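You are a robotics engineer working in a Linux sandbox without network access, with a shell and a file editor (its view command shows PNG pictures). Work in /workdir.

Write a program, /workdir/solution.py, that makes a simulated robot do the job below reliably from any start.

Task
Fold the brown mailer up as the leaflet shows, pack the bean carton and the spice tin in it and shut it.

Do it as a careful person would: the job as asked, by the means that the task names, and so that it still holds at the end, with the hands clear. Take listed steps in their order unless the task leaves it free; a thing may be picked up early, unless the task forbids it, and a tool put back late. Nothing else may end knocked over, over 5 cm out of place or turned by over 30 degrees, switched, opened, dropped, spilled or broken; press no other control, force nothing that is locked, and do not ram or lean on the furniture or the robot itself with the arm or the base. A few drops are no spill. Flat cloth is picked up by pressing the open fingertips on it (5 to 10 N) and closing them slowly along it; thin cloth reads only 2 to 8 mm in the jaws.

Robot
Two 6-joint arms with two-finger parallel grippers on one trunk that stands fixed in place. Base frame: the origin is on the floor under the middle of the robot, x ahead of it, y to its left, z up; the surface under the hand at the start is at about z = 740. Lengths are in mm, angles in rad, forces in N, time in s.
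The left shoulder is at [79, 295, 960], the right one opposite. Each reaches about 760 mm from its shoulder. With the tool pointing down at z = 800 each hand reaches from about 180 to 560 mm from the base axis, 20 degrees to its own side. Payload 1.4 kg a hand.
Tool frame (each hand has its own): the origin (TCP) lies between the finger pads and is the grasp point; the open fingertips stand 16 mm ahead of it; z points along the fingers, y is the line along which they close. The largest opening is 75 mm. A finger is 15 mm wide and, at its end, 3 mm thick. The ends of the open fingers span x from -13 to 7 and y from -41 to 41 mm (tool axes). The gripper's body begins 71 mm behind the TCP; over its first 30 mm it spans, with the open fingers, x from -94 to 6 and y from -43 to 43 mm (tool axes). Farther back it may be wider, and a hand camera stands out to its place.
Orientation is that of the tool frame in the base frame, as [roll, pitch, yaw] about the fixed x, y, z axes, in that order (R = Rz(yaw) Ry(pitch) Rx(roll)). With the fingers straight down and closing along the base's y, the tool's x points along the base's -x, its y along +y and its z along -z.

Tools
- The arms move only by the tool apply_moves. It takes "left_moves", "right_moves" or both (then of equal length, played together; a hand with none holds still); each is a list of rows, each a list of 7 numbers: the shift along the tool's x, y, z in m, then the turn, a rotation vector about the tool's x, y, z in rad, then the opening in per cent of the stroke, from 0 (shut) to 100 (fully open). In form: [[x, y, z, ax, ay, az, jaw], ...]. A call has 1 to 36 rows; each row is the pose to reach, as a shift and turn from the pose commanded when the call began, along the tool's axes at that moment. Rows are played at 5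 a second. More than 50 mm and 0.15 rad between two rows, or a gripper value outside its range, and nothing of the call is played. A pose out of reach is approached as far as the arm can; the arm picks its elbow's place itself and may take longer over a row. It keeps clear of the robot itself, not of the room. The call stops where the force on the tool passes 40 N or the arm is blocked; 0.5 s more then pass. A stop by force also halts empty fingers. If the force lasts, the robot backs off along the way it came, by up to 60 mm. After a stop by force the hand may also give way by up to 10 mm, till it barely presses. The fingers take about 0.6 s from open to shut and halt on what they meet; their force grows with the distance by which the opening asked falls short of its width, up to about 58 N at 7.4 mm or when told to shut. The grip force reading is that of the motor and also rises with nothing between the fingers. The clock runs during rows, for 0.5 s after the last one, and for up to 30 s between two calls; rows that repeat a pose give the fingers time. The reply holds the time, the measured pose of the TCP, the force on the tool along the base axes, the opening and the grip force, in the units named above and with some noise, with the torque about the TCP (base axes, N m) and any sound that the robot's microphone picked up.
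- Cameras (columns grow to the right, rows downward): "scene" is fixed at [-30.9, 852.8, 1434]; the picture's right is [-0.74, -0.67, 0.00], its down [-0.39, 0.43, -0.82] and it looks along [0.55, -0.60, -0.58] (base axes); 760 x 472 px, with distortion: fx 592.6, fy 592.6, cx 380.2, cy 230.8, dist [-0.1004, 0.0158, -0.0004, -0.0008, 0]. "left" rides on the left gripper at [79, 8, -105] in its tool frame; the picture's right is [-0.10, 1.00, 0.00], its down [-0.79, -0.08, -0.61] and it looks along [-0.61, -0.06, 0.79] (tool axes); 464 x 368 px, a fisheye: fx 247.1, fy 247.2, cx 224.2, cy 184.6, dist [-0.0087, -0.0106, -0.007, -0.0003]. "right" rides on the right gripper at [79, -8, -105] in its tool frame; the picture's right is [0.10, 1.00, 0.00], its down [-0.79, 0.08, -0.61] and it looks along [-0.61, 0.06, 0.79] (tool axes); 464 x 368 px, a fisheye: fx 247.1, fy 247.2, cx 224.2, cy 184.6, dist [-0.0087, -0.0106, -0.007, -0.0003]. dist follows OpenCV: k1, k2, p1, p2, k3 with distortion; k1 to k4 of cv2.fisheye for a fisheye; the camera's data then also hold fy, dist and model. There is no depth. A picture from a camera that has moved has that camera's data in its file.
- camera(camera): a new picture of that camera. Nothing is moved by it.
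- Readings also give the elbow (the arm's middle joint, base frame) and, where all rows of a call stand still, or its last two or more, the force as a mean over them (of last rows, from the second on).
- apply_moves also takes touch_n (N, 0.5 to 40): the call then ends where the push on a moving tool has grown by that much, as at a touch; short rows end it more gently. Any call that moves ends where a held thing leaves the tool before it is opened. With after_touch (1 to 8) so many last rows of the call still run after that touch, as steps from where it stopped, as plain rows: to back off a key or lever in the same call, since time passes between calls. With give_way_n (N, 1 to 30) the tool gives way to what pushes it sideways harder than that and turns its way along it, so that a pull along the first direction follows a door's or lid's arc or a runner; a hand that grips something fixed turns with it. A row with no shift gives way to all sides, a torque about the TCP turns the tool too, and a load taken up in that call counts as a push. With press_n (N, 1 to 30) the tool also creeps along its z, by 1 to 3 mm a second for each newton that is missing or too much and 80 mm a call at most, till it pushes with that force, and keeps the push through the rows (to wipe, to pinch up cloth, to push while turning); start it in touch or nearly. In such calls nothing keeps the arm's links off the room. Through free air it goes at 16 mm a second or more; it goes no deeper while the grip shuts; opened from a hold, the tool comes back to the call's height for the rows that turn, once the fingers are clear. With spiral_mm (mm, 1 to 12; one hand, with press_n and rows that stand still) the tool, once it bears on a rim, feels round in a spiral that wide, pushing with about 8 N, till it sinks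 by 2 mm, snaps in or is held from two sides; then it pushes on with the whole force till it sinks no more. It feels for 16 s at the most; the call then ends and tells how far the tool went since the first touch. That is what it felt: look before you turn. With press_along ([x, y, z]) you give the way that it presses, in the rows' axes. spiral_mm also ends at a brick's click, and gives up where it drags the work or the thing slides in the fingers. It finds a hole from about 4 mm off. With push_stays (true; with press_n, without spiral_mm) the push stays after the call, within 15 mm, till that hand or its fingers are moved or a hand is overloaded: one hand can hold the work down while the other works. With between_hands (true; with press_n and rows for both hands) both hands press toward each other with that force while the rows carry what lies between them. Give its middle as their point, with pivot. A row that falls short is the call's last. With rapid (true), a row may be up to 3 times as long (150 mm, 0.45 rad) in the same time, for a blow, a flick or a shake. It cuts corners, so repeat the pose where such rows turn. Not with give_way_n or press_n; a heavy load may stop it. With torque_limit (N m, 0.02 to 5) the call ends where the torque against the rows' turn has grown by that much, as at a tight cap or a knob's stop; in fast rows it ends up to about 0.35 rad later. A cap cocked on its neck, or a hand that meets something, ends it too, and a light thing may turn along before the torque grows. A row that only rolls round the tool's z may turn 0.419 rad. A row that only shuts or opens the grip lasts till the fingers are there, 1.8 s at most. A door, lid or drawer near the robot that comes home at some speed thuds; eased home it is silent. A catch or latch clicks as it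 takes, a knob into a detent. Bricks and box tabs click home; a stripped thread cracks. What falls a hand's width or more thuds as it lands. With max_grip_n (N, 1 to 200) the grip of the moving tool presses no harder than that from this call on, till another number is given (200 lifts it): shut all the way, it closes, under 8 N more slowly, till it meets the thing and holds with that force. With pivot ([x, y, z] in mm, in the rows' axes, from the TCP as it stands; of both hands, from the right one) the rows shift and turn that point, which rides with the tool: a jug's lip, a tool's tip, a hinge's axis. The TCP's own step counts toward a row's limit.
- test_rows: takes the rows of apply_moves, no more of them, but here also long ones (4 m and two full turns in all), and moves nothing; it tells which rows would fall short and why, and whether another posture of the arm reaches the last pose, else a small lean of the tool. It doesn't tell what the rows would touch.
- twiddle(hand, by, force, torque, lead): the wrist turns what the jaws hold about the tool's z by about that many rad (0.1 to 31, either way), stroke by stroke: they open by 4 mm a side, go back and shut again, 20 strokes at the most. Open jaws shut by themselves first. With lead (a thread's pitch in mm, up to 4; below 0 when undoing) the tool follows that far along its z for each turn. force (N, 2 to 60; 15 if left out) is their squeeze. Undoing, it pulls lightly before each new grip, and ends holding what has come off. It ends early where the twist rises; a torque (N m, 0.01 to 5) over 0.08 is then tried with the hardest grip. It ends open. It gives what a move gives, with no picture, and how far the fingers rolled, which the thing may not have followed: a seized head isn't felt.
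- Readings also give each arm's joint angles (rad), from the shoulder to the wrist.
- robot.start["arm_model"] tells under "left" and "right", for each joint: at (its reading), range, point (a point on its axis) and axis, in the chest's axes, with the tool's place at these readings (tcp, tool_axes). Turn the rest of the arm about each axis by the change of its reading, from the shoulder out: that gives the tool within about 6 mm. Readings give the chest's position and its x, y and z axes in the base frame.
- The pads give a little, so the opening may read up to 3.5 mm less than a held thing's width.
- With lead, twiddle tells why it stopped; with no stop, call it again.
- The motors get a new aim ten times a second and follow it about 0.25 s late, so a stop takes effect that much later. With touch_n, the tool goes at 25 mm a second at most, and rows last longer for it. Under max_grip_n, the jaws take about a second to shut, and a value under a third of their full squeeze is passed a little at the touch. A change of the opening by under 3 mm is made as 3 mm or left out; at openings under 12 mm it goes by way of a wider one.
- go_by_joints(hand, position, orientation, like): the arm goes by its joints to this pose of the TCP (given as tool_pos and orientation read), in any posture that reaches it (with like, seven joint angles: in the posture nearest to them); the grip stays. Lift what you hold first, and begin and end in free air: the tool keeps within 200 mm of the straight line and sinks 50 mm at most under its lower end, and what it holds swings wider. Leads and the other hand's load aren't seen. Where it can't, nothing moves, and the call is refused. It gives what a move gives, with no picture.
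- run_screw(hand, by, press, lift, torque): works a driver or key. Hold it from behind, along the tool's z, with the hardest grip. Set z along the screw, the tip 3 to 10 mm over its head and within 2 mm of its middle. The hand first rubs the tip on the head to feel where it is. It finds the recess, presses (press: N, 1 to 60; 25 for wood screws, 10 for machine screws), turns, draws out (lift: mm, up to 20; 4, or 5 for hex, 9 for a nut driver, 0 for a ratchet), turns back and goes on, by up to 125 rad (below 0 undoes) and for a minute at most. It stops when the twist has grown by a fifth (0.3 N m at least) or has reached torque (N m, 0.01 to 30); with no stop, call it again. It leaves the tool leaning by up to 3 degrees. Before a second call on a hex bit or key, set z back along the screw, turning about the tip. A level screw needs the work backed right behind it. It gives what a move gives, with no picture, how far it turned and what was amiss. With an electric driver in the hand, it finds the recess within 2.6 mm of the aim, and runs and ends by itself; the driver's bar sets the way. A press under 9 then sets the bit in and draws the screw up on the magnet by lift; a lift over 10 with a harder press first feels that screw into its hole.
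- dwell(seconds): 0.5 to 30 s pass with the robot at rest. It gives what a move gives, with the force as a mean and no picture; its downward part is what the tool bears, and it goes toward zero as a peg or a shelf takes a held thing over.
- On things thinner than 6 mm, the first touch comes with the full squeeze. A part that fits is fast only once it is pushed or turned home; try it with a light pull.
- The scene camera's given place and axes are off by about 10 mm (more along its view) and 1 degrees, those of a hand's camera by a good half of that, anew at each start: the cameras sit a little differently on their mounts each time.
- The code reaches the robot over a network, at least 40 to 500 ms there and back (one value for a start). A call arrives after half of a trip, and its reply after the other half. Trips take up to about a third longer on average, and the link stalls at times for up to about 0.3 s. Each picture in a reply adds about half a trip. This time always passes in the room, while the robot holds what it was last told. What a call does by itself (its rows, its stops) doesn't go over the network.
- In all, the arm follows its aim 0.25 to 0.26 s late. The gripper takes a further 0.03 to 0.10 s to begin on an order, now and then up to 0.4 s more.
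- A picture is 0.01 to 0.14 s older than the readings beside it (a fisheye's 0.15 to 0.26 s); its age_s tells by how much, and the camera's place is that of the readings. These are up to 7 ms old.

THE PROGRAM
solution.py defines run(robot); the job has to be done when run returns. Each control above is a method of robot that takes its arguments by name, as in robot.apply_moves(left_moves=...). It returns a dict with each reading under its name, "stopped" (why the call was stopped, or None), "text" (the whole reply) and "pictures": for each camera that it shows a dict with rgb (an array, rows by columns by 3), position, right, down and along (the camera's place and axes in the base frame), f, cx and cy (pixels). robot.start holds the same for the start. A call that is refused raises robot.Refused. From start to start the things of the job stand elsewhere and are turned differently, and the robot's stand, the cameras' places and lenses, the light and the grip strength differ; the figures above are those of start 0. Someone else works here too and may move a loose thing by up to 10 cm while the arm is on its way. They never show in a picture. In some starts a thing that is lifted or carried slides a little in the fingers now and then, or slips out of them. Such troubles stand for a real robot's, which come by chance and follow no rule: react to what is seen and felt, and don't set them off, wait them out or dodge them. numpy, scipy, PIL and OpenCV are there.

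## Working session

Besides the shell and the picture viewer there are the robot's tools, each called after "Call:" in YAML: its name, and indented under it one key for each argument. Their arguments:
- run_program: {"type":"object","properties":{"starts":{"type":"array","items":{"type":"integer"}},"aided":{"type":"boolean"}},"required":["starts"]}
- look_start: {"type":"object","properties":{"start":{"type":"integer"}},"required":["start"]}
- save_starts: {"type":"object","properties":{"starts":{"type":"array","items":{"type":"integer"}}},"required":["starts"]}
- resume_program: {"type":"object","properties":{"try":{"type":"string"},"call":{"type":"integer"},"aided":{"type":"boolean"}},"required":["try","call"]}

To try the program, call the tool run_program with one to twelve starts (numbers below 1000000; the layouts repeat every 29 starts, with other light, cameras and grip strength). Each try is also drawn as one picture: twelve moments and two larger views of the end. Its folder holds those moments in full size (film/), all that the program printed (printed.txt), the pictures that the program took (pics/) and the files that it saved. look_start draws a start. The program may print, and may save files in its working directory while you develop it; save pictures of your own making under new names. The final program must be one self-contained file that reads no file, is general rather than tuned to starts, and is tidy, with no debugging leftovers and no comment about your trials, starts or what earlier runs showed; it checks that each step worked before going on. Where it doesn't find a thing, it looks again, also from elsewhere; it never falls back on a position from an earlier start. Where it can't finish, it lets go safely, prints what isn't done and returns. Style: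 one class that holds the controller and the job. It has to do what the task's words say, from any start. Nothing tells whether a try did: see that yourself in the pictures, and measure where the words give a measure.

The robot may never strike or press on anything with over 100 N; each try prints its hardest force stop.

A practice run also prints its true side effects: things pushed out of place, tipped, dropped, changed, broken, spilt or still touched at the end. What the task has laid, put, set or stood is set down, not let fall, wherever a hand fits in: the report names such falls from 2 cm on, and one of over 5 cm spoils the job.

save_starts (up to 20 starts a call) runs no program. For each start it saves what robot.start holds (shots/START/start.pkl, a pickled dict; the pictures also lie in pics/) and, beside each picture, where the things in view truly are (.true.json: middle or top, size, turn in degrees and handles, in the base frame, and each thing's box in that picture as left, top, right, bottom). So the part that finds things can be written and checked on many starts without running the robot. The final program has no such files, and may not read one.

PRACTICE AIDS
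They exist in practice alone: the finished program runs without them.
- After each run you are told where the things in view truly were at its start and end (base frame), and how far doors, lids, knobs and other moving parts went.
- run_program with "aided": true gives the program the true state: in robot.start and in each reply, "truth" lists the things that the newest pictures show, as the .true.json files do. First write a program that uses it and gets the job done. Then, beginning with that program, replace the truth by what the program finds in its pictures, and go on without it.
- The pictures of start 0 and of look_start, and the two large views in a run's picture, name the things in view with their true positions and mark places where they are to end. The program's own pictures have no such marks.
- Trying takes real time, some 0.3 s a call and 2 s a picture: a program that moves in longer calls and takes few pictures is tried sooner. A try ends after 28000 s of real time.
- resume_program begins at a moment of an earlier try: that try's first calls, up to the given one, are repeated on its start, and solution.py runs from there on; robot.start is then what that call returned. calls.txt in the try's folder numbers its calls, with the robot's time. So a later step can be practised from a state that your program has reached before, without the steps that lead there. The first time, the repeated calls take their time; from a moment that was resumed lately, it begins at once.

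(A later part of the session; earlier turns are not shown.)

```bash
cd /workdir; cat src/30_motion.py src/40_look.py src/45_plan.py
```

```text
class Packer:
    """The controller and the job."""

    def __init__(self, robot):
        self.robot = robot
        self.reply = robot.start
        self.arms = {hand: self.new_arm(hand) for hand in HANDS}
        self.box = BENCH
        self.folds = dict.fromkeys(HINGES, 0.0)
        self.places = {}
        self.table = self.area = self.edge = None
        self.room = np.full(PLAN.shape[:2], 99.0)
        self.tabs, self.packed = Counter(), set()
        self.pinned, self.tries = None, Counter()
        self.assign('right')

    # ---- Arms

    def new_arm(self, hand):
        model, chest = self.reply['arm_model'][hand], vec(*self.reply['chest position'])
        read, picture = self.read_pose(hand), self.reply['pictures'][hand]
        arm = SimpleNamespace(
            zero=np.array(model['at'])[JOINTS], limits=np.array(model['range'])[JOINTS],
            points=np.array(model['point'])[JOINTS] + chest,
            axes=np.array([unit(model['axis'][joint]) for joint in JOINTS]),
            tool=pose(orthonormal(np.transpose(model['tool_axes'])), model['tcp'] + chest),
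            mount=inv(read) @ camera_pose(picture), grey=np.zeros(3),
            lens=vec(picture['f'], picture['cx'], picture['cy'], *picture['dist']),
            bias=np.zeros(6), offset=np.zeros(3), shift=np.zeros(3), drift=np.zeros(6), told=read)
        arm.q = arm.pull = self.read_joints(hand)
        arm.way = Way(read[:3, :3], apply(read, TIP), np.zeros(3), STROKE)
        return arm

    def read_pose(self, hand):
        axes = Rotation.from_euler('xyz', self.reply[hand + '_orientation']).as_matrix()
        return pose(axes, self.reply[hand + '_tool_pos'])

    def read_joints(self, hand):
        return np.array(self.reply[hand + '_joint angles'])[JOINTS]

    def read_force(self, hand):
        return np.array(self.reply.get(hand + '_mean force', self.reply[hand + '_wrist_force']))

    def read_gap(self, hand):
        return self.reply[hand + '_finger_gap']

    def tool_pose(self, hand):
        """Where the tool truly is, as far as is known."""
        arm = self.arms[hand]
        return pose(origin=arm.shift) @ forward(arm, self.read_joints(hand) + arm.bias)

    def call(self, control, **arguments):
        self.reply = getattr(self.robot, control)(**arguments)
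        self.tabs[self.mirror[0]] += self.reply['text'].count('click')
        return self.reply

    def picture(self, camera):
        return self.robot.camera(camera=camera)['pictures'][camera]

    def reaches(self, hand, way, margin=.2):
        """Whether the hand gets to the way well within its joints' ranges and off the trunk."""
        arm = self.arms[hand]
        if ((WRIST[:, :3] - TIP) @ way.axes[0] + way.tip[0] - WRIST[:, 3]).min() < TRUNK:
            return False
        way = shifted(way, 12 * unit(way.tip - arm.points[1]))
        q = inverse(arm, way)
        return (q is not None and np.abs(arm.limits.T - q).min() > margin
                and norm(way_at(arm, q).axes - way.axes) < .01)

    def command(self, arm, way):
        """The pose to ask of the soft joints so that the tips get to the way with its force."""
        q = inverse(arm, way, arm.q)
        if q is None:
            raise Snag('a pose is out of reach')
        wrench = np.r_[way.force, np.cross(way.axes @ TIP, way.force)]
        pull = q + jacobian(*chain(arm, q)).T @ wrench / 1000 / STIFFNESS
        arm.drift = np.clip(arm.drift + (pull - arm.pull) / (.4 * FRICTION), -1, 1)
        arm.q, arm.pull, arm.way = q, pull, way
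        return forward(arm, pull - arm.bias + SAG + FRICTION * arm.drift)

    def settle(self, hand):
        """Take the place where the hand has got to as its aim."""
        arm = self.arms[hand]
        arm.q = arm.pull = self.read_joints(hand) + arm.bias
        arm.way = shifted(way_at(arm, arm.q), -arm.shift)._replace(gap=arm.way.gap)

    def legs(self, ways):
        """Per leg of the ways, each moving hand's aim; a pin answers the working hand's push."""
        last = {hand: self.arms[hand].way for hand in HANDS}
        for index in range(max(map(len, ways.values()))):
            leg = {}
            for hand, path in ways.items():
                way = path[min(index, len(path) - 1)]
                leg[hand] = way._replace(tip=way.tip - self.arms[hand].shift,
                                         gap=last[hand].gap if way.gap is None else way.gap)
            if self.pinned and self.helper not in ways:
                answer = leg[self.worker].force * [-.6, -.6, 0] - self.pinned * UP
                leg[self.helper] = last[self.helper]._replace(force=answer)
            last.update(leg)
            yield leg

    def play(self, ways, step=30, hold=0, **options):
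        """Move the hands through their ways together, by at most step a row."""
        rows = []
        for leg in self.legs(ways):
            starts = {hand: self.arms[hand].way for hand in leg}
            count = max(max(norm(b.tip - a.tip) / step, norm(unspin(a.axes.T @ b.axes)) / .13,
                            norm(b.force - a.force) / 5, .5)
                        for a, b in zip(starts.values(), leg.values()))
            for share in np.linspace(0, 1, int(np.ceil(count - .01)) + 1)[1:]:
                row = {}
                for hand in leg:
                    way = blend(starts[hand], leg[hand], share)
                    row[hand] = self.command(self.arms[hand], way), way.gap
                rows += self.bridge(rows[-1] if rows else None, row)
        rows += rows[-1:] * hold
        for _ in range(12):
            rows = self.bridge(None, rows[0]) + rows[1:]
            rows = rows[self.send(rows[:36], options):]
            if not rows:
                return
        raise Snag('a pose is out of reach')

    def bridge(self, before, row):
        """The row, after as many rows as the controller needs between it and the one before."""
        starts = {hand: before[hand][0] if before else self.arms[hand].told for hand in row}
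        steps = {hand: untwist(inv(starts[hand]) @ row[hand][0]) for hand in row}
        count = 1 + int(max(max(norm(s[:3]) / 48, norm(s[3:]) / .145) for s in steps.values()))
        return [{hand: (starts[hand] @ twist(steps[hand] * index / count), row[hand][1])
                 for hand in row} for index in range(1, count + 1)]

    def send(self, rows, options):
        """Play rows of poses and gaps; gives how many were played."""
        poses = {hand: [self.arms[hand].told] + [row[hand][0] for row in rows] for hand in rows[0]}
        reply = self.call('apply_moves', **options, **{
            hand + '_moves': [[*untwist(inv(poses[hand][0]) @ row[hand][0]) / np.repeat([1000, 1], 3),
                               np.clip(100 * row[hand][1] / STROKE, 0, 100)] for row in rows]
            for hand in poses})
        if reply['stopped']:
            for hand in HANDS:
                self.arms[hand].told = self.read_pose(hand)
            slipped = re.search(r'row (\d+).*held thing left', reply['text'])
            if not slipped:
                raise Snag(reply['stopped'])
            return max(1, int(slipped[1]))
        count, lacks = len(rows), dict.fromkeys(poses, 0)
        for hand, row, mm, rad in re.findall(SHORTFALL, reply['text']):
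            count, lacks[hand] = int(row), float(mm) + 200 * float(rad)
        for hand in poses:
            before, step = poses[hand][count - 1], untwist(inv(poses[hand][count - 1]) @ poses[hand][count])
            share = 1 - lacks[hand] / (norm(step[:3]) + 200 * norm(step[3:]) + 1e-6)
            self.arms[hand].told = before @ twist(max(0, share) * step)
        if count == len(rows) and max(lacks.values()) > 20:
            raise Snag('a pose is out of reach')
        return count

    def surfaces(self):
        """Points all over the mailer and the items, as they are known to stand."""
        points = [apply(self.box, placed(FACES, list(panel_frames(self.folds).values())))]
        return np.concatenate(points + [apply(place, block(item).points)
                                        for item, place in self.places.items() if place is not None])

    def clearance(self, hand, load):
        """A function that tells how near the arm comes to anything at given joint angles."""
        arm, other = self.arms[hand], self.arms[HANDS[hand == 'left']]
        others, sizes = balls(other, other.q, other.way.gap)
        things = KDTree(self.surfaces())

        def at(q):
            middles, radii = balls(arm, q, arm.way.gap)
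            radii[-1] += load
            gaps = np.minimum(things.query(middles)[0], (cdist(middles, others) - sizes).min(1))
            x, _, z = middles[6:].T
            near = [z - TABLE, np.hypot(np.maximum(x - 157, 0), np.maximum(z - 1000, 0)),
                    lookup(self.room, cells(middles[6:]), 99) + np.maximum(z - TABLE - 300, 30)]
            gaps[6:] = np.min([gaps[6:], *near], 0)
            return (gaps - radii).min()

        return at

    def find_path(self, hand, way, load):
        """Joint angles that lead to the way, the shortest of the paths that keep best clear."""
        arm, clearance = self.arms[hand], self.clearance(hand, load)
        nodes = [arm.q, inverse(arm, shifted(way, -arm.shift))]
        if nodes[1] is None:
            raise Snag('a pose is out of reach')
        tried = {}
        while True:
            lengths = cdist(nodes * LEVERS, nodes * LEVERS) + 1
            for edge, cost in tried.items():
                lengths[edge] = lengths[edge[::-1]] = lengths[edge] + cost
            before = shortest_path(lengths, indices=1, return_predecessors=True)[1]
            edges = [(0, before[0])]
            while edges[-1][1] != 1:
                edges.append((edges[-1][1], before[edges[-1][1]]))
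            fresh = [edge for edge in edges if edge not in tried]
            for a, b in fresh:
                steps = np.linspace(nodes[a], nodes[b], 2 + int(lengths[a, b] / 20))
                cramps = [max(0, 22 - clearance(q)) ** 2 for q in steps]
                tried[a, b] = tried[b, a] = np.mean(cramps) * lengths[a, b] / 8
            if len(nodes) == 2 and tried[0, 1] > 30:
                nodes += self.detours(arm, nodes)
            elif not fresh:
                return np.concatenate([
                    np.linspace(nodes[a], nodes[b], 2 + int(norm((nodes[a] - nodes[b]) * LEVERS) / 32))[1:]
                    for a, b in edges])

    def detours(self, arm, ends):
        """Joint angles with the hand drawn back, up or to its own side from both ends of a move."""
        nodes, side = [], vec(0, np.sign(arm.points[0, 1]), 0)
        for q in (*ends, np.mean(ends, 0)):
            way = way_at(arm, q)
            nodes += [inverse(arm, shifted(way, up * UP - back * way.axes[:, 2] + out * side), q)
                      for back, up, out in DETOURS]
            nodes += [np.clip(q - rise * vec(0, .3, .3, -.3, 0, 0), *(arm.limits + (.15, -.15)).T)
                      for rise in (1, 2)]
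        return [q for q in nodes if q is not None]

    def jump(self, hand, way, load=0):
        """Go to a way through free air, with a load that reaches this far round the fingertips."""
        arm = self.arms[hand]
        gap = arm.way.gap if way.gap is None else min(way.gap, arm.way.gap)
        path = [way_at(arm, q)._replace(gap=gap) for q in self.find_path(hand, way, load)]
        self.play({hand: path + [way]}, step=45)

    def withdraw(self):
        """Ease off, let go and draw the hands back along their fingers, the working one first."""
        for hand in (self.worker, self.helper):
            self.settle(hand)
            arm, gap = self.arms[hand], self.read_gap(hand)
            way = shifted(arm.way, arm.shift)._replace(gap=min(STROKE, gap + 26) if gap > 1.5 else 0)
            with suppress(Snag):
                self.play({hand: [way]}, hold=2, max_grip_n=200)
                for distance in (50, 80, 110)[:1 if way.tip[2] > TABLE + 90 else 3]:
                    self.play({hand: [shifted(way, distance * (.3 * UP - way.axes[:, 2]))]}, step=20)
            self.pinned = None
        for hand in HANDS:
            self.settle(hand)

    # ---- Moves in the mailer's frame

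    def assign(self, worker, side=1):
        """Name the working hand; with side -1 all ways are mirrored to the mailer's left."""
        self.worker, self.helper = worker, HANDS[worker == 'left']
        self.mirror = vec(side, 1, 1)

    def way(self, axes, tip, force=(0, 0, 0), gap=None):
        frame = self.box[:3, :3] * self.mirror
        return Way(frame @ axes * self.mirror[[1, 0, 2]], apply(self.box, tip * self.mirror),
                   frame @ force, gap)

    def work(self, *ways, **options):
        self.play({self.worker: ways}, **options)

    def help(self, *ways, **options):
        self.play({self.helper: ways}, **options)

    def let_go(self, gap):
        """Open the working hand where it is."""
        arm = self.arms[self.worker]
        self.work(shifted(arm.way, arm.shift)._replace(gap=gap), hold=2, max_grip_n=200)

    def tip(self, hand):
        return apply(inv(self.box) @ self.tool_pose(hand), TIP) * self.mirror

    def land(self, hand, way):
        """Lower the fingertips onto the surface on which the way lies, and learn their height."""
        self.play({hand: [way._replace(tip=way.tip + 7 * UP)]})
        for depth in range(-3, 16, 2):
            self.play({hand: [way._replace(tip=way.tip - depth * UP)]}, step=3, hold=1)
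            height = apply(self.tool_pose(hand), TIP)[2] - way.tip[2]
            push = self.read_force(hand)[2]
            if push > 9 or (push > 4.5 and height + depth > 2.5):
                self.arms[hand].shift = self.arms[hand].shift - (height + .07 * push) * UP
                return
        raise Snag('the fingers have met no surface')

    def bear_down(self, hand, way, push):
        """Press the fingertips on a surface; gives the force to ask for that push."""
        arm = self.arms[hand]
        self.land(hand, way)
        self.settle(hand)
        anchor = arm.way._replace(tip=arm.way.tip + arm.shift)
        self.play({hand: [anchor._replace(force=-.6 * push * UP)]}, hold=1)
        asked = push * np.clip(.6 * push / max(self.read_force(hand)[2], 1), .5, 1.5)
        self.play({hand: [anchor._replace(force=-asked * UP)]}, hold=1)
        return asked

    def pin(self, axes, x, y, push=20):
        """Hold the mailer's floor down with the helping hand while the other one works."""
        self.jump(self.helper, self.way(axes, (x, y, 50), gap=0))
        self.pinned = self.bear_down(self.helper, self.way(axes, (x, y, 3)), push)

    def let_up(self, hand, height=25):
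        arm = self.arms[hand]
        eased = arm.way._replace(tip=arm.way.tip + arm.shift, force=np.zeros(3))
        self.play({hand: [eased, eased._replace(tip=eased.tip + height * UP)]})

    def unpin(self, height=25):
        self.pinned = None
        self.let_up(self.helper, height)

    # ---- Looking

    def view(self, hand):
        """A picture from the hand at rest."""
        self.call('dwell', seconds=.5)
        return self.develop(SimpleNamespace(hand=hand, rgb=self.picture(hand)['rgb'],
                                            q=self.read_joints(hand), gap=self.read_gap(hand)))

    def develop(self, view):
        """Give the view its camera's pose and its colours, as far as the hand is known."""
        arm = self.arms[view.hand]
        view.lens, view.camera = arm.lens, camera_at(arm, view.q)
        view.hidden = hand_mask(view.rgb.shape[:2], arm.lens, arm.mount, view.gap)
        view.tones = tones(view.rgb) - arm.grey[:, None, None]
        return view

    def calibrate(self, views):
        """Learn from views of the flat blank where it lies and where the hands truly are."""
        def arms_with(change):
            return {hand: corrected(self.arms[hand], own)
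                    for hand, own in zip(HANDS, np.split(change[3:], 2))}

        def arrange(change):
            arms, blank = arms_with(change), nudged(box, *change[:3]) @ pose(origin=1.5 * UP)
            return ([(arm.lens, [inv(arm.mount)]) for arm in arms.values()]
                    + [(arms[view.hand].lens, [inv(camera_at(arms[view.hand], view.q)) @ blank])
                       for view in views])

        sights = []
        for hand, arm in self.arms.items():
            own = [view for view in views if view.hand == hand]
            sights.append(finger_sight(own))
            change, _ = fit_edges(sights[-1:], lambda change: [(arm.lens, [inv(twist(change) @ arm.mount)])],
                                  MOUNT_SPREAD, (28, 14, 7, 3))
            arm.mount = twist(change) @ arm.mount
            arm.grey = arm.grey + table_tone([self.develop(view) for view in own])
        views = [self.develop(view) for view in views]
        box, _ = best_poses(plan_scores(plan_evidence(views, 'brown'), BLANK))[0]
        sights += [(likeness(view, 'brown'), MAILER) for view in views]
        change, agreed = fit_edges(sights, arrange, np.r_[30, 30, 6, ARM_SPREAD, ARM_SPREAD],
                                   (36, 24, 16, 10, 6, 3, 3))
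        self.box, self.arms = nudged(box, *change[:3]), arms_with(change)
        return agreed

    def look_around(self, hand, spots):
        """Views from spots that are given for the left hand."""
        side, views = 1 if hand == 'left' else -1, []
        for x, y, z, azimuth, tilt in spots:
            self.jump(hand, Way(aim(side * azimuth, tilt), vec(x, side * y, z), np.zeros(3), None))
            views.append(self.view(hand))
        self.stand_by(hand)
        return views

    def stand_by(self, hand):
        self.jump(hand, Way(aim(0, 0), vec(310, 330 if hand == 'left' else -330, 940), np.zeros(3), None))

    def survey(self):
        """Find the blank, the table's free top and the items."""
        self.stand_by('right')
        for _ in range(3):
            arms = deepcopy(self.arms)
            views = [view for hand in HANDS for view in self.look_around(hand, SURVEY)]
            if self.calibrate(views) > .6:
                break
            for hand in HANDS:
                self.arms[hand] = arms[hand]
                self.arms[hand].told = self.read_pose(hand)
        else:
            raise Snag('the blank is not to be seen')
        for hand in HANDS:
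            self.settle(hand)
        self.map_table([self.develop(view) for view in views])
        self.choose_places()

    def map_table(self, views):
        """Find the items, and chart how far the table's edges and the furniture are."""
        table, self.edge = bare_table(views, covered([self.box], BLANK))
        ahead = PLAN[..., 0] - self.edge
        self.area = grown(table, 130) & (ahead > -20)
        for item in ITEMS:
            self.places[item] = self.locate(item, views, self.area)
            if self.places[item] is not None:
                table = table | grown(covered([self.places[item]], [footprint(item)]), 45)
        holes = cv2.connectedComponents(np.uint8(table == 0))[1]
        table = table | (np.bincount(holes.ravel())[holes] < 1200)
        self.table = depth_in(table & (ahead > 0))
        self.room = depth_in(table | (ahead < 70)) - depth_in((table == 0) & (ahead >= 70))

    def locate(self, item, views, area):
        """Where the item lies on this area of the table, as the views show it, or None."""
        def seen_as(view, change):
            return inv(view.camera) @ nudged(place, *change)

        for marks in guises(item):
            scores = [plan_scores(np.where(area, plan_evidence(views, mark.colour, mark.height), -1),
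                                  mark.outlines) for mark in marks]
            for place, score in best_poses(np.average(scores, 0, [mark.area for mark in marks])):
                change, agreed = fit_marks(marks, views, seen_as, vec(10, 10, 10), (12, 8, 4, 3))
                if min(score, agreed) > .33 and score + agreed > .85:
                    return nudged(place, *change)

    def vantage(self, hand, target, offset):
        """A way from which the camera, about the offset from the target, has it in clear view."""
        arm = self.arms[hand]
        for drop, share in product((0, 30, 60), np.linspace(0, 1, 9)):
            spot = target + offset - drop * UP
            spot = spot + share * (vec(310, arm.points[0, 1], spot[2]) - spot)
            ray = target - spot
            axes = aim(np.degrees(np.arctan2(ray[1], ray[0])),
                       np.degrees(np.arctan2(norm(ray[:2]), -ray[2])) - 16)
            way = Way(axes, spot + axes @ (TIP - arm.mount[:3, 3]), np.zeros(3), STROKE)
            if self.reaches(hand, way, .12):
                return way
        raise Snag('there is no place to look from')

    def view_mailer(self):
        """Views of the whole mailer from both sides."""
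        points = apply(self.box, placed(MAILER, list(panel_frames(self.folds).values())))
        middle, views = (points.min(0) + points.max(0)) / 2, []
        for hand, side in zip(HANDS, SIDES):
            self.stand_by(HANDS[side > 0])
            for x, y, z in ((-170, 90, 360), (-100, 260, 375)):
                offset = vec(max(x, 250 - middle[0]), side * y, TABLE + z - middle[2])
                self.jump(hand, self.vantage(hand, middle, offset))
                self.play({hand: [shifted(self.arms[hand].way, self.arms[hand].shift)]}, hold=1)
                views.append(self.view(hand))
        return views

    def inspect(self, hinges):
        """See where the mailer is, how these hinges stand and what lies in it."""
        for _ in range(2):
            expected, views = self.box, self.view_mailer()
            box, folds, agreed = fit_mailer(views, self.box, self.folds, hinges)
            if agreed < .35:
                box, folds, agreed = fit_mailer(views, self.box, self.folds, HINGES)
            if agreed < .25:
                raise Snag('the mailer is not to be made out')
            self.box, self.folds = box, folds
            if self.off(expected) < 60:
                break
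        for side in filter(self.rolled, SIDES):
            self.folds.update(dict.fromkeys([*side_wall(side), *ears(side), *WALLS.values()], 89.7))
        for item in ITEMS:
            if self.places[item] is None and self.rolled(1) and any(
                    shown_inside(marks[-1], view, self.box) > .2 for marks in guises(item) for view in views):
                self.packed.add(item)

    def height(self, name):
        """How high the far edge of a panel stands above the table."""
        outline = solid(PANELS[name][3])
        far = outline[norm(np.cross(outline - PANELS[name][1], PANELS[name][2]), axis=1).argmax()]
        return apply(panel_frames(self.folds)[name], far)[2] - 1.5

    # ---- Making room

    def crowding(self, frames, points, margin=20):
        """How much the points come too near to the furniture as they ride through the frames."""
        return np.mean([max(0, margin - least(self.room, apply(frame, points))) for frame in frames])

    def route(self, start, goal, points):
        """Poses from the start to the goal, bowed aside as far as the furniture asks."""
        frames = between(start, goal)
        shares = np.sin(np.linspace(0, np.pi, len(frames)))
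        routes = [[nudged(frame, *bow * share, 0) for frame, share in zip(frames, shares)] for bow in BOWS]
        costs = [self.crowding(route, points) + norm(bow) / 50 for route, bow in zip(routes, BOWS)]
        return routes[np.argmin(costs)]

    def choose_places(self):
        """Choose the station for the long walls, with the lid to one side, and the bench for the rest."""
        def station(side, shift):
            return flat_pose(STATION, shift - 40 * side, -90 - 90 * side)

        def cost(choice):
            side, shift = choice
            goal = station(*choice)
            return (self.crowding([goal], MAILER.points) + abs(shift) / 7
                    + abs(wrap(yaw_of(goal) - yaw_of(self.box))) / 3 - 8 * side)

        choice = min(product((1, -1), range(-90, 91, 15)), key=cost)
        self.side, self.station = choice[0], station(*choice)
        reach = sampled(SIDE_ROOM + mirrored(SIDE_ROOM))
        self.bench = nudged(BENCH, *min(
            product((0, -5), range(-90, 91, 30), (-3, 0, 3)), key=lambda change:
            self.crowding([nudged(BENCH, *change)], reach, 10) + norm(change * vec(.3, .1, .5))))

    def clear_way(self):
        """Move the items to where neither the mailer nor the hands will sweep."""
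        walls = placed(MAILER, list(panel_frames({**self.folds, 'front': 80, 'back': 80}).values()))
        swept = (covered(self.route(self.box, self.station, MAILER.points), [hull(MAILER.points)])
                 | covered(self.route(self.station, self.bench, walls), [hull(walls)])
                 | covered([self.station], [WALL_ROOM * vec(self.side, 1)])
                 | covered([self.bench], [SIDE_ROOM + mirrored(SIDE_ROOM)]))
        free = np.minimum(depth_in(swept == 0) - depth_in(swept), self.table + 10)
        for item in ITEMS:
            self.find(item)
            if least(free, apply(self.places[item], sampled(footprint(item)))) < 22:
                self.park(item, free)

    def park(self, item, free):
        """Move the item to a near spot that lies deep in the free field and suits the hand."""
        grip = self.pick(item, (12, 22, 0, 35, -12, -24))
        place, rim = self.places[item], sampled(footprint(item), 15)
        changes = np.array(list(product(*[range(-300, 301, 20)] * 2, range(-90, 91, 30))))
        costs = [norm(change * vec(.06, .06, .03)) - min(40, least(free, apply(nudged(place, *change), rim)))
                 for change in changes]
        spots = (nudged(place, *changes[index]) for index in np.argsort(costs))
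        spot = next((spot for spot in spots if self.handles(item, spot, grip)
                     and self.handles(item, spot, aim(0, item.tilt), aim(180, item.tilt))), place)
        self.set_down(item, spot, grip)

    def plan_slide(self, frames):
        """Both hands' ways from two spots on the blank, through as many of the frames as can be."""
        def strain(tracks):
            reaches = [norm((track - self.arms[hand].points[0])[:, :2], axis=1)
                       for hand, track in zip(HANDS, tracks)]
            return np.abs(np.array(reaches) - 380).max() - norm(tracks[0][0] - tracks[1][0]) / 3

        for count in sorted({max(2, round(share * len(frames))) for share in (1, .7, .5, .3)})[::-1]:
            tracks = [np.array([apply(frame, spot) for frame in frames[:count]]) for spot in SPOTS]
            tracks = [track for track in tracks
                      if track[:, 0].min() > self.edge + 15 and least(self.room, track) > 60]
            for pair in sorted(permutations(tracks, 2), key=strain):
                if norm(pair[0][0] - pair[1][0]) > 170 and (pair[0] - pair[1])[:, 1].min() > 70:
                    ways = {hand: self.leaning(hand, track) for hand, track in zip(HANDS, pair)}
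                    if all(ways.values()) and min(map(self.apart, *ways.values())) > 20:
                        return frames[count - 1], ways
        raise Snag('the fingers find no hold on the blank')

    def leaning(self, hand, track):
        """Ways along the track, with the fingers as steep as the reach allows, or None."""
        reach = norm((track - self.arms[hand].points[0])[:, :2], axis=1)
        for azimuth in (35, 15, 55, 75):
            ways = [Way(aim(azimuth if hand == 'right' else -azimuth, tilt), tip, np.zeros(3), 0)
                    for tip, tilt in zip(track, np.interp(reach, [440, 570], [9, 30]))]
            if all(self.reaches(hand, way) for way in
                   (shifted(ways[0], 60 * UP), shifted(ways[-1], 60 * UP), ways[-1], *ways[::3])):
                return ways

    def apart(self, *ways):
        """How near the arms come to each other with the hands at these ways."""
        (left, sizes), (right, radii) = (balls(self.arms[hand], inverse(self.arms[hand], way), 0)
                                         for hand, way in zip(HANDS, ways))
        return (cdist(left, right) - sizes[:, None] - radii).min()
```

```bash
cd /workdir; cat dev/harness.py; cat tl.sh tr.sh; cat tmp/fresh.py; cat build.sh; diff tmp/src_152/60_close.py src/60_close.py | head -150
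```

```text
import sys,os,glob,pickle,inspect,copy
sys.path.insert(0,'/workdir/dev')
SRC=''.join(open(f).read()+('' if f.endswith(('30_motion.py',)) or int(os.path.basename(f)[:2])>=30 else '\n\n') for f in sorted(glob.glob('/workdir/src/[0-9]*.py')))
open('sol.py','w').write(SRC)
exec(compile(SRC,'sol.py','exec')); del run
np.set_printoptions(precision=1,suppress=True,linewidth=160)
import lib,cal,box as BX
np.set_printoptions(precision=0,suppress=True,linewidth=160)
NAMES={'front wall':'front','back wall':'back','lid':'lid','tuck flap':'tuck'}
for s_,S_ in (('right',1),('left',-1)):
    for a_,c_ in (('front ear',)*2,('back ear',)*2,('lid wing','wing'),('outer wall','outer'),('wall top','ridge'),('inner wall','inner')): NAMES[s_+' '+a_]=(c_,S_)
SHORT={k:(k if isinstance(k,str) else {'front ear':'fear','back ear':'bear','ridge':'top'}.get(k[0],k[0])+'RL'[k[1]<0]) for k in HINGES}
def tfolds(truth): return {NAMES[n]:t['now'] for n,t in truth.items() if n in NAMES}
def tbox(truth): t=truth['brown mailer']; return flat_pose(*t['centre'][:2],t['yaw'])
class Dev(Packer):
    aided=True; verbose=False; clear=False
    def __init__(s,robot):
        Packer.__init__(s,robot); s.n=0; s.truth={}; s.boot(); s.note(robot.start)
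    def boot(s): s.states={}; s.shots=[]; s.trace=open('trace.txt','w'); s.warned=set()
    def note(s,r):
        for t in r.get('truth',[]) or []: s.truth[t['name'].replace('brown mailer ','')]=t
    def snap(s):
        d={k:v for k,v in s.__dict__.items() if k not in('robot','states','shots','trace','warned','table','room','area','rec')}; d['reply']={k:v for k,v in s.reply.items() if k!='pictures'}
        s.states[s.n]=pickle.dumps(d)
    def save(s): s.snap(); s.states['maps']=(s.table,s.room); pickle.dump(s.states,open('states.pkl','wb')); pickle.dump(s.shots,open('shots.pkl','wb')); s.trace.flush()
    def out(s,*a,show=False):
        print(*a,file=s.trace)
        if show or s.verbose: print(*a)
    def call(s,control,**kw):
        s.n+=1; r=Packer.call(s,control,**kw); s.note(r)
        extra=[l[:130] for l in r['text'].split('\n') if l and not l.startswith(('t:','left_','right_','chest','left joints','right joints','stops so far','hardest press','left picture','right picture','picture'))]
        if extra and control!='camera': s.out('  [%d]'%s.n,extra)
        return r
    def where(s):
        for f in inspect.stack(0)[2:]:
            if f.function not in('play','work','help','jump','land','bear_down','let_up'): return '%s:%d'%(f.function,f.lineno)
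    def status(s,tag='',hands=None,show=False):
        o='[%d] %s'%(s.n,tag)
        for h in ([s.worker] if hands is None else hands): o+=' %s(%.0f %.0f %.1f) F(%.0f %.0f %.0f)'%(h[0],*s.tip(h),*(s.box[:3,:3].T@s.read_force(h)*s.mirror))+(' g%.1f/%.0f'%(s.read_gap(h),s.reply[h+'_grip_force']) if s.read_gap(h)>1 else '')
        if 'brown mailer' in s.truth:
            m=s.truth['brown mailer']; b=' | %d %d %d %d%s '%(*m['centre'],m['yaw'],' tilt %s'%m['tilt'] if m['tilt'] else ''); o+=b if show or b!=getattr(s,'lastb',0) else ' | '; s.lastb=b
            f=tfolds(s.truth); old=getattr(s,'shown',{}); o+=' '.join('%s=%.0f'%(SHORT[k],a) for k,a in f.items() if abs(a-old.get(k,0))>(1.5 if not show else -1) and (not show or abs(a)>1))
            s.shown={k:a if abs(a-old.get(k,0))>1.5 else old.get(k,0) for k,a in f.items()}
        s.out(o,show=show)
    def check(s):
        if not(s.clear and 'brown mailer' in s.truth): return
        ang={SHORT[k]:a for k,a in tfolds(s.truth).items()}; M=tbox(s.truth)
        for h in HANDS:
            for m in BX.check(h,inv(M)@s.tool_pose(h),s.read_gap(h)/.75,ang,M,lim=5,q0=s.read_joints(h)).split(' | '):
                if m and not m.startswith(('tip','fing')) and (h,m) not in s.warned: s.warned.add((h,m)); s.out('     !',h,m)
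        g=BX.gap(s.tool_pose('left'),s.tool_pose('right'))
        if -500<g<8: s.out('     ! GAP',g)
    def command(s,arm,way):
        r=Packer.command(s,arm,way); s.rec.append((HANDS[arm is s.arms['right']],arm.q.copy(),way.gap,arm.shift)); return r
    def pathcheck(s,f0,qs,M):
        import coll
        f1=tfolds(s.truth) if s.aided else s.folds; worst={}
        ang={SHORT[k]:a for k,a in f0.items()}; moving={SHORT[k] for k in f0 if abs(f0[k]-f1.get(k,0))>6}
        for n,(p,*_) in BX.PAN.items():
            if p in moving: moving.add(n)
        for i,(h,q,gap,sh) in enumerate(s.rec):
            qs[h]=q; G=inv(M)@pose(origin=sh)@forward(s.arms[h],q)
            g=coll.gapq(qs['left'],qs['right'])
            if g<12 and g<worst.get('GAP',(99,))[0]: worst['GAP']=(g,apply(G,TIP))
            for m in BX.check(h,G,gap/.75,ang,M,lim=4,q0=q).split(' | '):
                if not m or m.startswith(('tip','fing','UNR')) or m.split()[0].split('-')[-1] in moving: continue
                k,v=m.rsplit(' ',1); k=h[0]+' '+k
                if float(v)<worst.get(k,(999,))[0]: worst[k]=(float(v),apply(G,TIP))
        worst={k:v for k,v in worst.items() if (k,round(v[0])) not in getattr(s,'said',())}; s.said=getattr(s,'said',set())|{(k,round(v[0])) for k,v in worst.items()}
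        if worst: s.out('     !',' '.join('%s %.0f@%s'%(k,v,str(p.round()).replace('. ',' ').replace('  ',' ')) for k,(v,p) in worst.items()))
    def play(s,ways,**kw):
        s.snap(); s.rec=[]; f0=dict(tfolds(s.truth) if s.aided else s.folds); qs={h:s.arms[h].q for h in HANDS}
        M=tbox(s.truth) if s.aided else s.box
        try: Packer.play(s,ways,**kw)
        finally:
            if inspect.stack(0)[1].function!='land':
                s.status(s.where(),list(ways))
                if s.clear: s.pathcheck(f0,qs,M)
            s.rec=[]
    def jump(s,*a): s.snap(); s.rec=[]; Packer.jump(s,*a)
    def land(s,h,w): Packer.land(s,h,w); s.out('   land',h,'%.1f'%s.arms[h].shift[2],s.read_force(h))
    def picture(s,c):
        s.snap(); s.n+=1; r=s.robot.camera(camera=c); s.note(r); p=r['pictures'][c]
        s.shots.append(dict(n=s.n,cam=c,pic=p,truth=copy.deepcopy(s.truth),state=s.states[s.n-1])); return p
    pic=picture
    def tpark(s,name,h,to):
        t=s.truth[name]; c=vec(*t['centre'][:2],743); rad=np.degrees(np.arctan2(c[1]-(300 if h=='left' else -300),c[0]-60))
        R=aim((t['yaw']-rad+90)%180-90+rad,15); W=lambda p,z,g=None: Way(R,vec(p[0],p[1],z),np.zeros(3),g)
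        s.jump(h,W(c,800)); s.play({h:[W(c,790,75),W(c,745)]},hold=2); s.play({h:[W(c,745,0)]},hold=3,max_grip_n=12)
        s.play({h:[W(c,790),W(to,790),W(to,750)]},hold=1); s.play({h:[W(to,744)]},step=4,hold=1); s.play({h:[W(to,744,75)]},hold=2,max_grip_n=200); s.play({h:[W(to,830)]})
    def away(s,h): s.jump(h,Way(aim(20 if h=='right' else -20,0),vec(320,300 if h=='left' else -300,880),np.zeros(3),None))
    def peek(s):
        s.box=s.toff@tbox(s.truth); s.folds.update(tfolds(s.truth))
    def calibrate(s,views):
        r=Packer.calibrate(s,views)
        if s.aided: s.toff=s.box@inv(tbox(s.truth))
        return r
    chop=()
    def view_mailer(s):
        V=Packer.view_mailer(s); s.shots[-1]['track']=(len(V),s.hinges); return V
    def inspect(s,hinges):
        s.hinges=hinges; Packer.inspect(s,hinges)
        if 'brown mailer' in s.truth:
            b=s.toff@tbox(s.truth); t=tfolds(s.truth)
            s.status('track',[]); s.out('   seen off (%.0f %.0f %.1f)'%(*(s.box-b)[:2,3],wrap(yaw_of(s.box)-yaw_of(b))),*['%s %.0f/%.0f'%(SHORT[k],s.folds[k],t[k]) for k in t if k in hinges or abs(s.folds[k]-t[k])>6],*[i.name[-3:] for i in s.packed])
    def work(s,*ways,**kw):
        if sys._getframe(1).f_code.co_name in s.chop and len(ways)>3:
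            for i in range(0,len(ways),2): Packer.work(s,*ways[i:i+2],**kw); s.pic('scene')
        else: Packer.work(s,*ways,**kw)
    def attempt(s,act,*a):
        def wrapped(*a):
            try: act(*a)
            except Snag as e:
                import traceback; s.out('SNAG',str(e)[:90],*['%s:%d'%(x.name,x.lineno) for x in traceback.extract_tb(e.__traceback__)[1:] if x.name not in('play','work','help','send','jump')]); raise
        return Packer.attempt(s,wrapped,*a)
    def do(s,until=99,most=99,tries=3):
        """run steps till the first one not done has this index"""
        s.marks=[]
        for _ in range(most):
            todo=[(i,x) for i,x in enumerate(s.steps()) if not x.done]
            if not todo or todo[0][0]>=until: break
            i,st=todo[0]
            if s.tries[st.name]>=TRIES: raise Snag('again and again: '+st.name)
            s.snap(); s.out('== %d %s [%d]'%(i,st.name,s.n)); s.stage=i; s.marks.append('%d:%d'%(i,s.n))
            if not s.advance(st): raise Snag('no inspection')
def resume(robot,run,n):
    st=pickle.load(open(glob.glob('/workdir/runs/%s*/states.pkl'%run)[0],'rb')); s=Dev.__new__(Dev); s.__dict__.update(__import__('compat').loads(st[n],sys.modules[__name__])); s.robot=robot; s.boot(); s.table,s.room=st['maps']; s.area=s.room>-130; s.rec=[]; s.tabs=Counter(s.__dict__.get('tabs',{})); s.__dict__.setdefault('packed',set()); s.__dict__.setdefault('tries',Counter()); return s
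def guard(s,f):
    try: f(s)
    except Snag as e: s.out('SNAG',e,show=True); import traceback; print([(x.name,x.lineno) for x in traceback.extract_tb(e.__traceback__)][3:])
    except Exception as e:
        import traceback; print('CRASH',repr(e)[:200],[(x.name,x.lineno) for x in traceback.extract_tb(e.__traceback__)][2:])
    finally: s.status('end',[],show=True); print(*getattr(s,'marks',[])); s.save()

class Dry(Dev):
    """No robot: moves are only checked."""
    aided=False; clear=True; robot=SimpleNamespace(Refused=KeyboardInterrupt)
    def attempt(s,act,*a): act(*a); return True
    def call(s,c,**k): s.n+=1; return dict(stopped=None,text='')
    def snap(s): pass
    def status(s,tag='',*a,**k): s.tag=tag
    def out(s,*a,**k): print(s.tag,*a)
    def tool_pose(s,h): a=s.arms[h]; return pose(origin=a.shift)@forward(a,a.q)
    def read_force(s,h): return np.zeros(3)
    def settle(s,h): pass
    def land(s,h,w): s.play({h:[w]})
    def bear_down(s,h,w,p): s.play({h:[w]}); return p
def dry(run,n,box=None,**folds):
    st=pickle.load(open(glob.glob('/workdir/runs/%s*/states.pkl'%run)[0],'rb')); s=Dry.__new__(Dry); s.__dict__.update(__import__('compat').loads(st[n],sys.modules[__name__])); s.tag=''; s.table,s.room=st['maps']; s.rec=[]
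    s.folds.update(tfolds(s.truth)); s.box=tbox(s.truth) if box is None else flat_pose(*box)
    for k in HINGES:
        if SHORT[k] in folds: s.folds[k]=folds[SHORT[k]]
    return s
def clearance(s,h,way,skip=('base',),parts_skip=('tip',),**ang):
    """min distance hand-panels, (value,what); None if out of reach"""
    import coll
    q=inverse(s.arms[h],way)
    if q is None: return (-99,'unreach'),None
    a={SHORT[k]:v for k,v in s.folds.items()}; a.update(ang); G=inv(s.box)@forward(s.arms[h],q); C=coll.centres(h,q)
    parts={k:(apply(G,P),r) for k,(P,r) in BX.handpts((way.gap or 0)/.75).items() if k not in parts_skip}; parts['wrist']=(apply(inv(s.box),C[6:13]),coll.SP[6:13,4]-3)
    o=[((BX.pdist(apply(inv(F),P),BX.PAN[n][3])-r).min(),k+'-'+n) for n,F in BX.panels(a).items() if n not in skip for k,(P,r) in parts.items()]
    o+=[((C[7:,0]-coll.SP[7:,4]).min()-165,'trunk'),(np.degrees(np.abs(s.arms[h].limits.T-q).min())-5,'limit')]
    o+=[((parts[k][0][:,2]-parts[k][1]).min(),k+'-table') for k in ('body','cam','wrist')]
    v=min(o); return (round(v[0]),v[1]),q
def resync(s):
    """take over a try whose commanded poses are not known"""
    s.reply=s.robot.start; s.note(s.robot.start); s.call('dwell',seconds=.5)
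    for h in HANDS:
        p=s.read_pose(h); p[2,3]+=15
        s.call('go_by_joints',hand=h,position=list(p[:3,3]),orientation=list(Rotation.from_matrix(p[:3,:3]).as_euler('xyz')),like=list(s.reply[h+'_joint angles']))
        s.arms[h].told=p
    for h in HANDS: s.settle(h)
#!/bin/bash
# tl.sh DIR : closing trace
awk '/== 18/{p=1} p' $1/trace.txt | grep -e lead_tuck -e touch_lid -e press_lid -e 'seen off' -e '== ' -e SNAG | cut -c1-140 | sed -E 's/lead_tuck:[0-9]+/T/; s/press_lid:[0-9]+/P/; s/touch_lid:[0-9]+/L/; s/^\[[0-9]+\] //'
#!/bin/bash
# tr.sh RUN FROM TO : trace between call numbers
awk -v a=$2 -v b=$3 '{ if (match($0,/\[[0-9]+\]/)) n=substr($0,RSTART+1,RLENGTH-2)+0; if (n>=a && n<=b) print }' /workdir/runs/$1*/trace.txt | grep -v -e 'inspect:' -e 'stand_by:' | cut -c1-${4:-160}
import sys; sys.path.insert(0,'/workdir/dev')
from harness import *
def job(s):
    s.survey(); s.do()
def run(robot): guard(Dev(robot), job)
#!/bin/bash
cd /workdir/tmp && python3 -c "
import sys; sys.path.insert(0,'/workdir/dev'); import harness" && cp sol.py /workdir/solution.py && python3 /workdir/dev/lint.py /workdir/solution.py
21,22c21,22
<         """Look for the item if its place is not known."""
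<         for hand in (item.hand, *HANDS):
---
>         """Look for the item if its place is not known; as glare may hide it, each view also counts alone."""
>         for spots, hand in product(SEARCH, (item.hand, HANDS[item.hand == 'left'])):
24,25c24,26
<                 views = self.look_around(hand, SURVEY[:2] + SURVEY[-1:])
<                 self.places[item] = self.locate(item, views, self.area)
---
>                 views = self.look_around(hand, spots)
>                 places = (self.locate(item, some, self.area) for some in (views, *zip(views)))
>                 self.places[item] = next((place for place in places if place is not None), None)
28a30,44
>     def draw_near(self, item):
>         """Drag an item that is too far off for a grip nearer; failing that, look for it elsewhere."""
>         hand, place = item.hand, self.places[item]
>         top = place[:3, 3] + item.size[2] * UP
>         track = np.linspace(top, top + 70 * unit((self.arms[hand].points[0] - top) * (1, 1, 0)), 3)
>         ways = self.leaning(hand, track) if least(self.room, track) > 20 else None
>         if ways:
>             self.jump(hand, shifted(ways[0], 50 * UP))
>             self.land(hand, ways[0])
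>             self.play({hand: [way._replace(force=-5 * UP) for way in ways]}, step=10)
>             self.let_up(hand, 70)
>         else:
>             self.area = self.area & (covered([place], [footprint(item)]) == 0)
>         self.places[item] = None
> 
40,41c56,57
<                 self.places[item] = None
<                 raise Snag(f'the {item.name} is out of reach')
---
>                 self.draw_near(item)
>                 continue
222,223c238,239
<     def cornering(self, lid, tuck, ease=0, push=0, reach=36):
<         """A way with one fingertip on the tuck and the other one on the lid's back."""
---
>     def cornering(self, lid, tuck, ease=0):
>         """A way with one fingertip on the tuck, and the other one the ease off the lid's back."""
225,228c241,245
<         axes = rx(90 + .35 * max(lid, 10)) @ in_plane(np.interp(lid, [10, 60], [45, 25]))
<         front, closing = apply(frames['tuck'], (0, 249.3 + reach, -2.5)), axes[:, 1]
<         gap = ease + (apply(inv(frames['lid']), front)[2] + 1.5) / (closing @ frames['lid'][:3, 2])
<         return self.way(axes, front - closing * gap / 2, (0, push, 0), gap)
---
>         axes = rx(90 + max(0, lid - 38)) @ in_plane(42)
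>         front = apply(frames['tuck'], (20, 294, -2.5))
>         gap = (apply(inv(frames['lid']), front)[2] + 1.5) / (axes[:, 1] @ frames['lid'][:3, 2])
>         gap = min(STROKE, gap + ease)
>         return self.way(axes, front - axes[:, 1] * gap / 2, gap=gap)
231,232c248
<         """A way with the open hand's rear fingertip on the lid, near its front edge."""
<         axes = rx(110) @ in_plane(25)
---
>         """A way with the helping hand's shut fingertips on the lid, near its front edge."""
234c250,251
<         return self.way(axes, apply(frame, (0, 207, -2)) + axes[:, 1] * 35, -push * UP, 70)
---
>         axes = rx(90) @ in_plane(-50) @ rz(180)
>         return self.way(axes, apply(frame, (-35, 226, -3)), push * frame[:3, 2], 0)
236,242c253,255
<     def back_box(self):
<         """Set the left hand's fingertips behind the box, so that it cannot slide away."""
<         self.assign('left', -1)
<         axes = aim(190, 40) @ rz(40)
<         self.jump('left', self.way(axes, (40, 85, 95), gap=0))
<         self.work(self.way(axes, (0, 77, 52)), self.way(axes, (0, 66, 52)), step=12)
<         self.assign('right')
---
>     def touch_lid(self, lid):
>         self.jump(self.helper, self.on_lid(lid - 18, 0))
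>         self.help(self.on_lid(lid - 9, 0), self.on_lid(lid, 0), step=8, hold=1)
245,249c258
<         """Bend the tuck in between two fingertips, and lower the lid till the tuck is in the box.
< 
<         The farther the tuck has sprung back, the farther it is bent. Bent too far, it stays
<         so and no longer bears on the front wall, which is what keeps the lid shut.
<         """
---
>         """Bend the tuck in with one hand, and lower the lid with the other till the tuck is in the box."""
251c260,261
<         sunk, ajar, bent = lid > SUNK, np.clip(lid - 10, 30, 45), np.interp(tuck, [60, 74], [133, 122])
---
>         sunk = lid > SUNK
>         ajar = min(52, lid - 3) if sunk else 40
253c263
<             self.back_box()
---
>             self.touch_lid(lid - 2)
257,258c267,268
<         for angles, ease in zip(np.linspace((lid, tuck), (ajar, bent), 4)[1:], (17, 8, 0)):
<             self.work(self.cornering(*angles, ease, push=6 * sunk), step=8, hold=1)
---
>         for angles, ease in zip(np.linspace((lid, tuck), (ajar, TUCKED), 5)[1:], (19, 12, 4, 0)):
>             self.work(self.cornering(*angles, 25 if sunk else ease), step=8, hold=1)
260,265c270,276
<             self.work(self.cornering(38, bent), step=8, hold=1)
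<             self.folds.update(lid=38, tuck=bent)
<             self.back_box()
<         for angle in (46, 52, 58, 63, 68):
<             self.work(self.cornering(angle, bent), step=8, hold=1)
<         self.work(self.cornering(72, bent - 5, reach=29), step=8, hold=1)
---
>             self.folds.update(lid=ajar, tuck=TUCKED)
>             self.touch_lid(ajar + 2)
>         for angle in np.arange(73, ajar + 2, -5)[::-1]:
>             self.play({self.helper: [self.on_lid(angle)], self.worker: [self.cornering(angle, TUCKED)]},
>                       step=5, hold=1)
>         clear = self.cornering(73, 90)
>         self.work(clear, shifted(clear, -70 * clear.axes[:, 2]), step=12)
269,271c280,282
<         for angle, push in ((71, 2), (76, 2), (82, 2), (86, 3), (90, 4)):
<             self.work(self.on_lid(angle, push), step=6, hold=1)
<             if self.read_force(self.worker)[2] > 20:
---
>         for angle, push in ((77, 2), (82, 2), (86, 3), (90, 4)):
>             self.help(self.on_lid(angle, push), step=6, hold=1)
>             if self.read_force(self.helper)[2] > 20:
275,277c286,288
<             self.work(self.on_lid(92, 5), self.on_lid(92, 7), step=3, hold=3)
<             self.work(self.on_lid(85, 0), step=4, hold=2)
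<         self.work(self.on_lid(60, 0), hold=5)
---
>             self.help(self.on_lid(92, 5), self.on_lid(92, 7), step=3, hold=3)
>             self.help(self.on_lid(85, 0), step=4, hold=2)
>         self.help(self.on_lid(55, 0), hold=5)
```

```bash
cd /workdir; cat runs/155_start133/trace.txt | cut -c1-160 | tail -40; cat runs/155_start133/printed.txt; ./tl.sh runs/154_start133 | head -60
```

```text
[942] stand_by:1108 r(318 -153 201.0) F(0 -0 1) g74.9/0 | 431 -2 741 -87 innerR=90 topR=90 wingR=88 tuck=65
[943] view_mailer:1177 l(-38 -68 271.7) F(-3 -2 -2) g74.9/0 | 
[944] view_mailer:1178 l(-38 -68 271.7) F(-2 -2 -1) g74.9/0 | 
[947] view_mailer:1177 l(-144 -52 306.6) F(1 2 0) g74.9/0 | 
[948] view_mailer:1178 l(-144 -53 306.6) F(1 1 1) g74.9/0 | 
[951] stand_by:1108 l(-341 -97 201.0) F(1 1 1) g74.9/0 | 
[952] view_mailer:1177 r(22 -66 272.4) F(3 -2 -3) g74.9/0 | 
[953] view_mailer:1178 r(22 -66 271.6) F(2 -3 -2) g74.9/0 | 
[956] view_mailer:1177 r(124 -72 310.4) F(-1 3 2) g74.9/0 | 
[957] view_mailer:1178 r(124 -72 310.0) F(-1 2 1) g74.9/0 | 
[959] track | 
   seen off (-1 1 0.7) wingR 90/88 lid 4/3 wingL 87/85 tuck 61/65 ton tin
[960] stand_by:1108 l(-341 -101 200.5) F(0 0 0) g74.9/0 | 
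[961] job:9 r(19 48 236.6) F(1 -5 -2) g65.1/0 | 
[962] job:10 r(21 41 209.7) F(-0 5 1) g65.1/0 | 
[963] job:12 r(20 20 188.6) F(-0 4 2) g65.1/0 | lid=12 tuck=72
[964] job:12 r(21 3 165.1) F(-1 3 3) g61.9/0 | lid=20 tuck=83
[965] job:12 r(20 -8 142.1) F(-1 3 1) g56.3/0 | lid=28 tuck=95
[966] job:12 r(20 -13 123.7) F(1 0 4) g50.8/1 | lid=39 tuck=105
[967] job:16 l(-187 -31 236.8) F(1 -2 -1) g74.9/0 | lid=36 wingL=88 tuck=111
[968] job:17 l(-186 -30 237.1) F(0 -3 -1) g74.9/0 | 
[971] job:16 l(-175 -57 246.5) F(-1 3 1) g74.9/0 | 
[972] job:17 l(-175 -57 246.6) F(-0 3 1) g74.9/0 | 
[975] job:16 l(-186 -5 219.6) F(1 -4 -0) g74.9/0 | 
[976] job:17 l(-185 -6 219.2) F(1 -4 -1) g74.9/0 | 
[979] job:16 l(-158 -73 287.7) F(0 0 1) g74.9/0 | 
[980] job:17 l(-158 -73 287.7) F(0 1 1) g74.9/0 | 
[983] job:16 l(-153 -39 289.2) F(-1 -2 -2) g74.9/0 | 
[984] job:17 l(-153 -39 289.1) F(0 0 1) g74.9/0 | 
[986] end | 431 -2 741 -87 innerR=90 topR=90 fearR=90 outerR=90 bearR=90 front=90 back=91 wingR=88 fearL=90 outerL=90 lid=36 bearL=90 innerL=91 topL=88 wingL=88
(-20, 300, 130) cam [-330.  -25.  251.] lid 36/36 tuck 112/111 off [-6.  3.] 0.57 0.6s
(-70, 280, 150) cam [-316.  -78.  271.] lid 37/36 tuck 109/110 off [-5.  6.] 0.59 0.6s
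(30, 300, 100) cam [-328.   23.  220.] lid 36/36 tuck 112/110 off [-7. -3.] 0.72 0.7s
(-100, 250, 220) cam [-286. -110.  341.] lid 38/36 tuck 110/110 off [-4.  0.] 0.52 0.6s
(-30, 250, 230) cam [-282.  -40.  349.] lid 37/36 tuck 111/110 off [-5.  4.] 0.55 0.6s
[986] end | 431 -2 741 -87 innerR=90 topR=90 fearR=90 outerR=90 bearR=90 front=90 back=91 wingR=88 fearL=90 outerL=90 lid=36 bearL=90 innerL=91 topL=88 wingL=88 tuck=110
0:57 0:137 0:172 1:207 1:245 2:286 3:331 4:374 5:414 6:439 7:474 8:509 9:562 10:626 11:662 13:724 14:769 15:818 16:844 17:913 18:938
== 18 shut the lid [959]
T r(19 43 237.6) F(1 -5 -1) g66.1/0 | 
T r(20 41 212.5) F(-2 3 2) g66.1/0 | 
T r(21 18 190.7) F(-1 4 2) g66.1/0 | lid=12 tuck=72
T r(21 0 167.7) F(-1 4 1) g63.0/0 | lid=21 tuck=83
T r(19 -10 146.1) F(0 2 2) g53.2/0 | lid=28 tuck=96
T r(20 -13 125.4) F(2 -1 2) g47.6/1 | lid=37 tuck=109
L l(-34 23 157.2) F(-0 0 2) | 
L l(-33 6 145.4) F(1 4 1) | 
T l(-35 -3 140.9) F(1 5 2) r(22 -16 115.5) F(-1 -3 2) g63.7/2 | 432 -2 741 -86 lid=43 wingL=88 tuck=103
T l(-36 -9 135.2) F(-1 4 1) r(22 -19 108.4) F(0 0 1) g63.7/1 | 432 -2 741 -85 lid=48
T l(-36 -13 129.7) F(1 5 2) r(22 -20 101.4) F(-1 -1 -1) g66.8/0 | 433 -2 741 -85 lid=53 tuck=101
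T l(-36 -17 123.4) F(1 3 0) r(22 -21 93.0) F(-0 -1 1) g70.0/1 | 434 -2 741 -84 lid=57 tuck=99
T l(-35 -22 116.5) F(0 3 1) r(23 -24 87.2) F(-2 1 -2) g67.2/1 | 435 -2 741 -84 lid=62 tuck=96
T l(-37 -27 107.2) F(-1 1 3) r(23 -27 84.9) F(-1 2 -1) g60.5/1 | 439 -2 741 -82 lid=68 tuck=87
T l(-38 -31 97.5) F(-1 -0 2) r(21 -29 85.0) F(-1 1 -1) g52.1/0 | 442 -1 741 -81 lid=75 tuck=74
T r(66 -61 139.0) F(-2 2 0) g56.0/0 | tuck=64
P l(-37 -34 90.8) F(-0 1 3) | lid=79
P l(-36 -36 82.8) F(-0 0 3) | lid=83
P l(-36 -33 78.5) F(-1 1 6) | lid=85 tuck=56
P l(-32 -28 75.8) F(0 -0 8) | front=91 tuck=52
P l(-30 -29 74.0) F(0 0 11) | tuck=48
P l(-33 -36 83.9) F(1 2 -1) | lid=83 tuck=51
P l(-37 -17 128.3) F(1 0 -1) | lid=58
   seen off (-2 -0 0.6) wingR 94/88 lid 57/55 wingL 88/89 tuck 51/51 ton tin
== 18 shut the lid [1002]
L l(-37 4 144.9) F(-0 -2 1) | 
L l(-35 -15 126.9) F(1 2 -1) | 
T r(22 -53 160.7) F(-1 2 0) g70.0/0 | 
T r(21 -55 133.9) F(0 -1 1) g70.0/0 | 
T r(21 -44 125.7) F(0 -3 1) g74.9/0 | tuck=54
T r(21 -36 115.0) F(2 -4 1) g74.9/0 | tuck=70
T r(19 -24 110.0) F(1 -4 1) g74.9/0 | lid=65
T r(19 -12 107.2) F(-0 -4 -0) g74.9/0 | 454 1 741 -77 lid=66
T l(-39 -24 118.4) F(-1 0 1) r(21 -16 97.4) F(-0 1 -1) g68.2/0 | 456 2 741 -77 lid=71
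T l(-39 -28 111.3) F(-0 -1 2) r(21 -19 91.5) F(-1 1 0) g68.2/1 | 457 2 741 -77 
T l(-39 -31 104.9) F(-0 0 2) r(21 -21 88.7) F(-1 2 -1) g60.2/0 | 461 3 741 -75 lid=73 tuck=67
T l(-40 -34 96.2) F(1 0 2) r(22 -27 86.8) F(0 2 -2) g52.5/0 | 462 3 741 -75 lid=78 tuck=64
T r(67 -61 137.0) F(-1 1 -1) g55.6/0 | 
P l(-40 -35 90.3) F(-0 -0 2) | lid=80
P l(-38 -36 81.6) F(-0 -0 3) | lid=85
P l(-35 -33 78.2) F(-1 0 5) | tuck=57
P l(-31 -29 75.7) F(-1 0 8) | lid=86 tuck=52
P l(-31 -28 73.4) F(1 1 11) | tuck=47
P l(-35 -35 84.3) F(1 1 -1) | lid=84 tuck=51
P l(-37 -16 128.6) F(1 1 -1) | lid=60
   seen off (-2 -1 0.0) wingR 91/88 lid 57/55 wingL 97/89 tuck 50/51 ton tin
```

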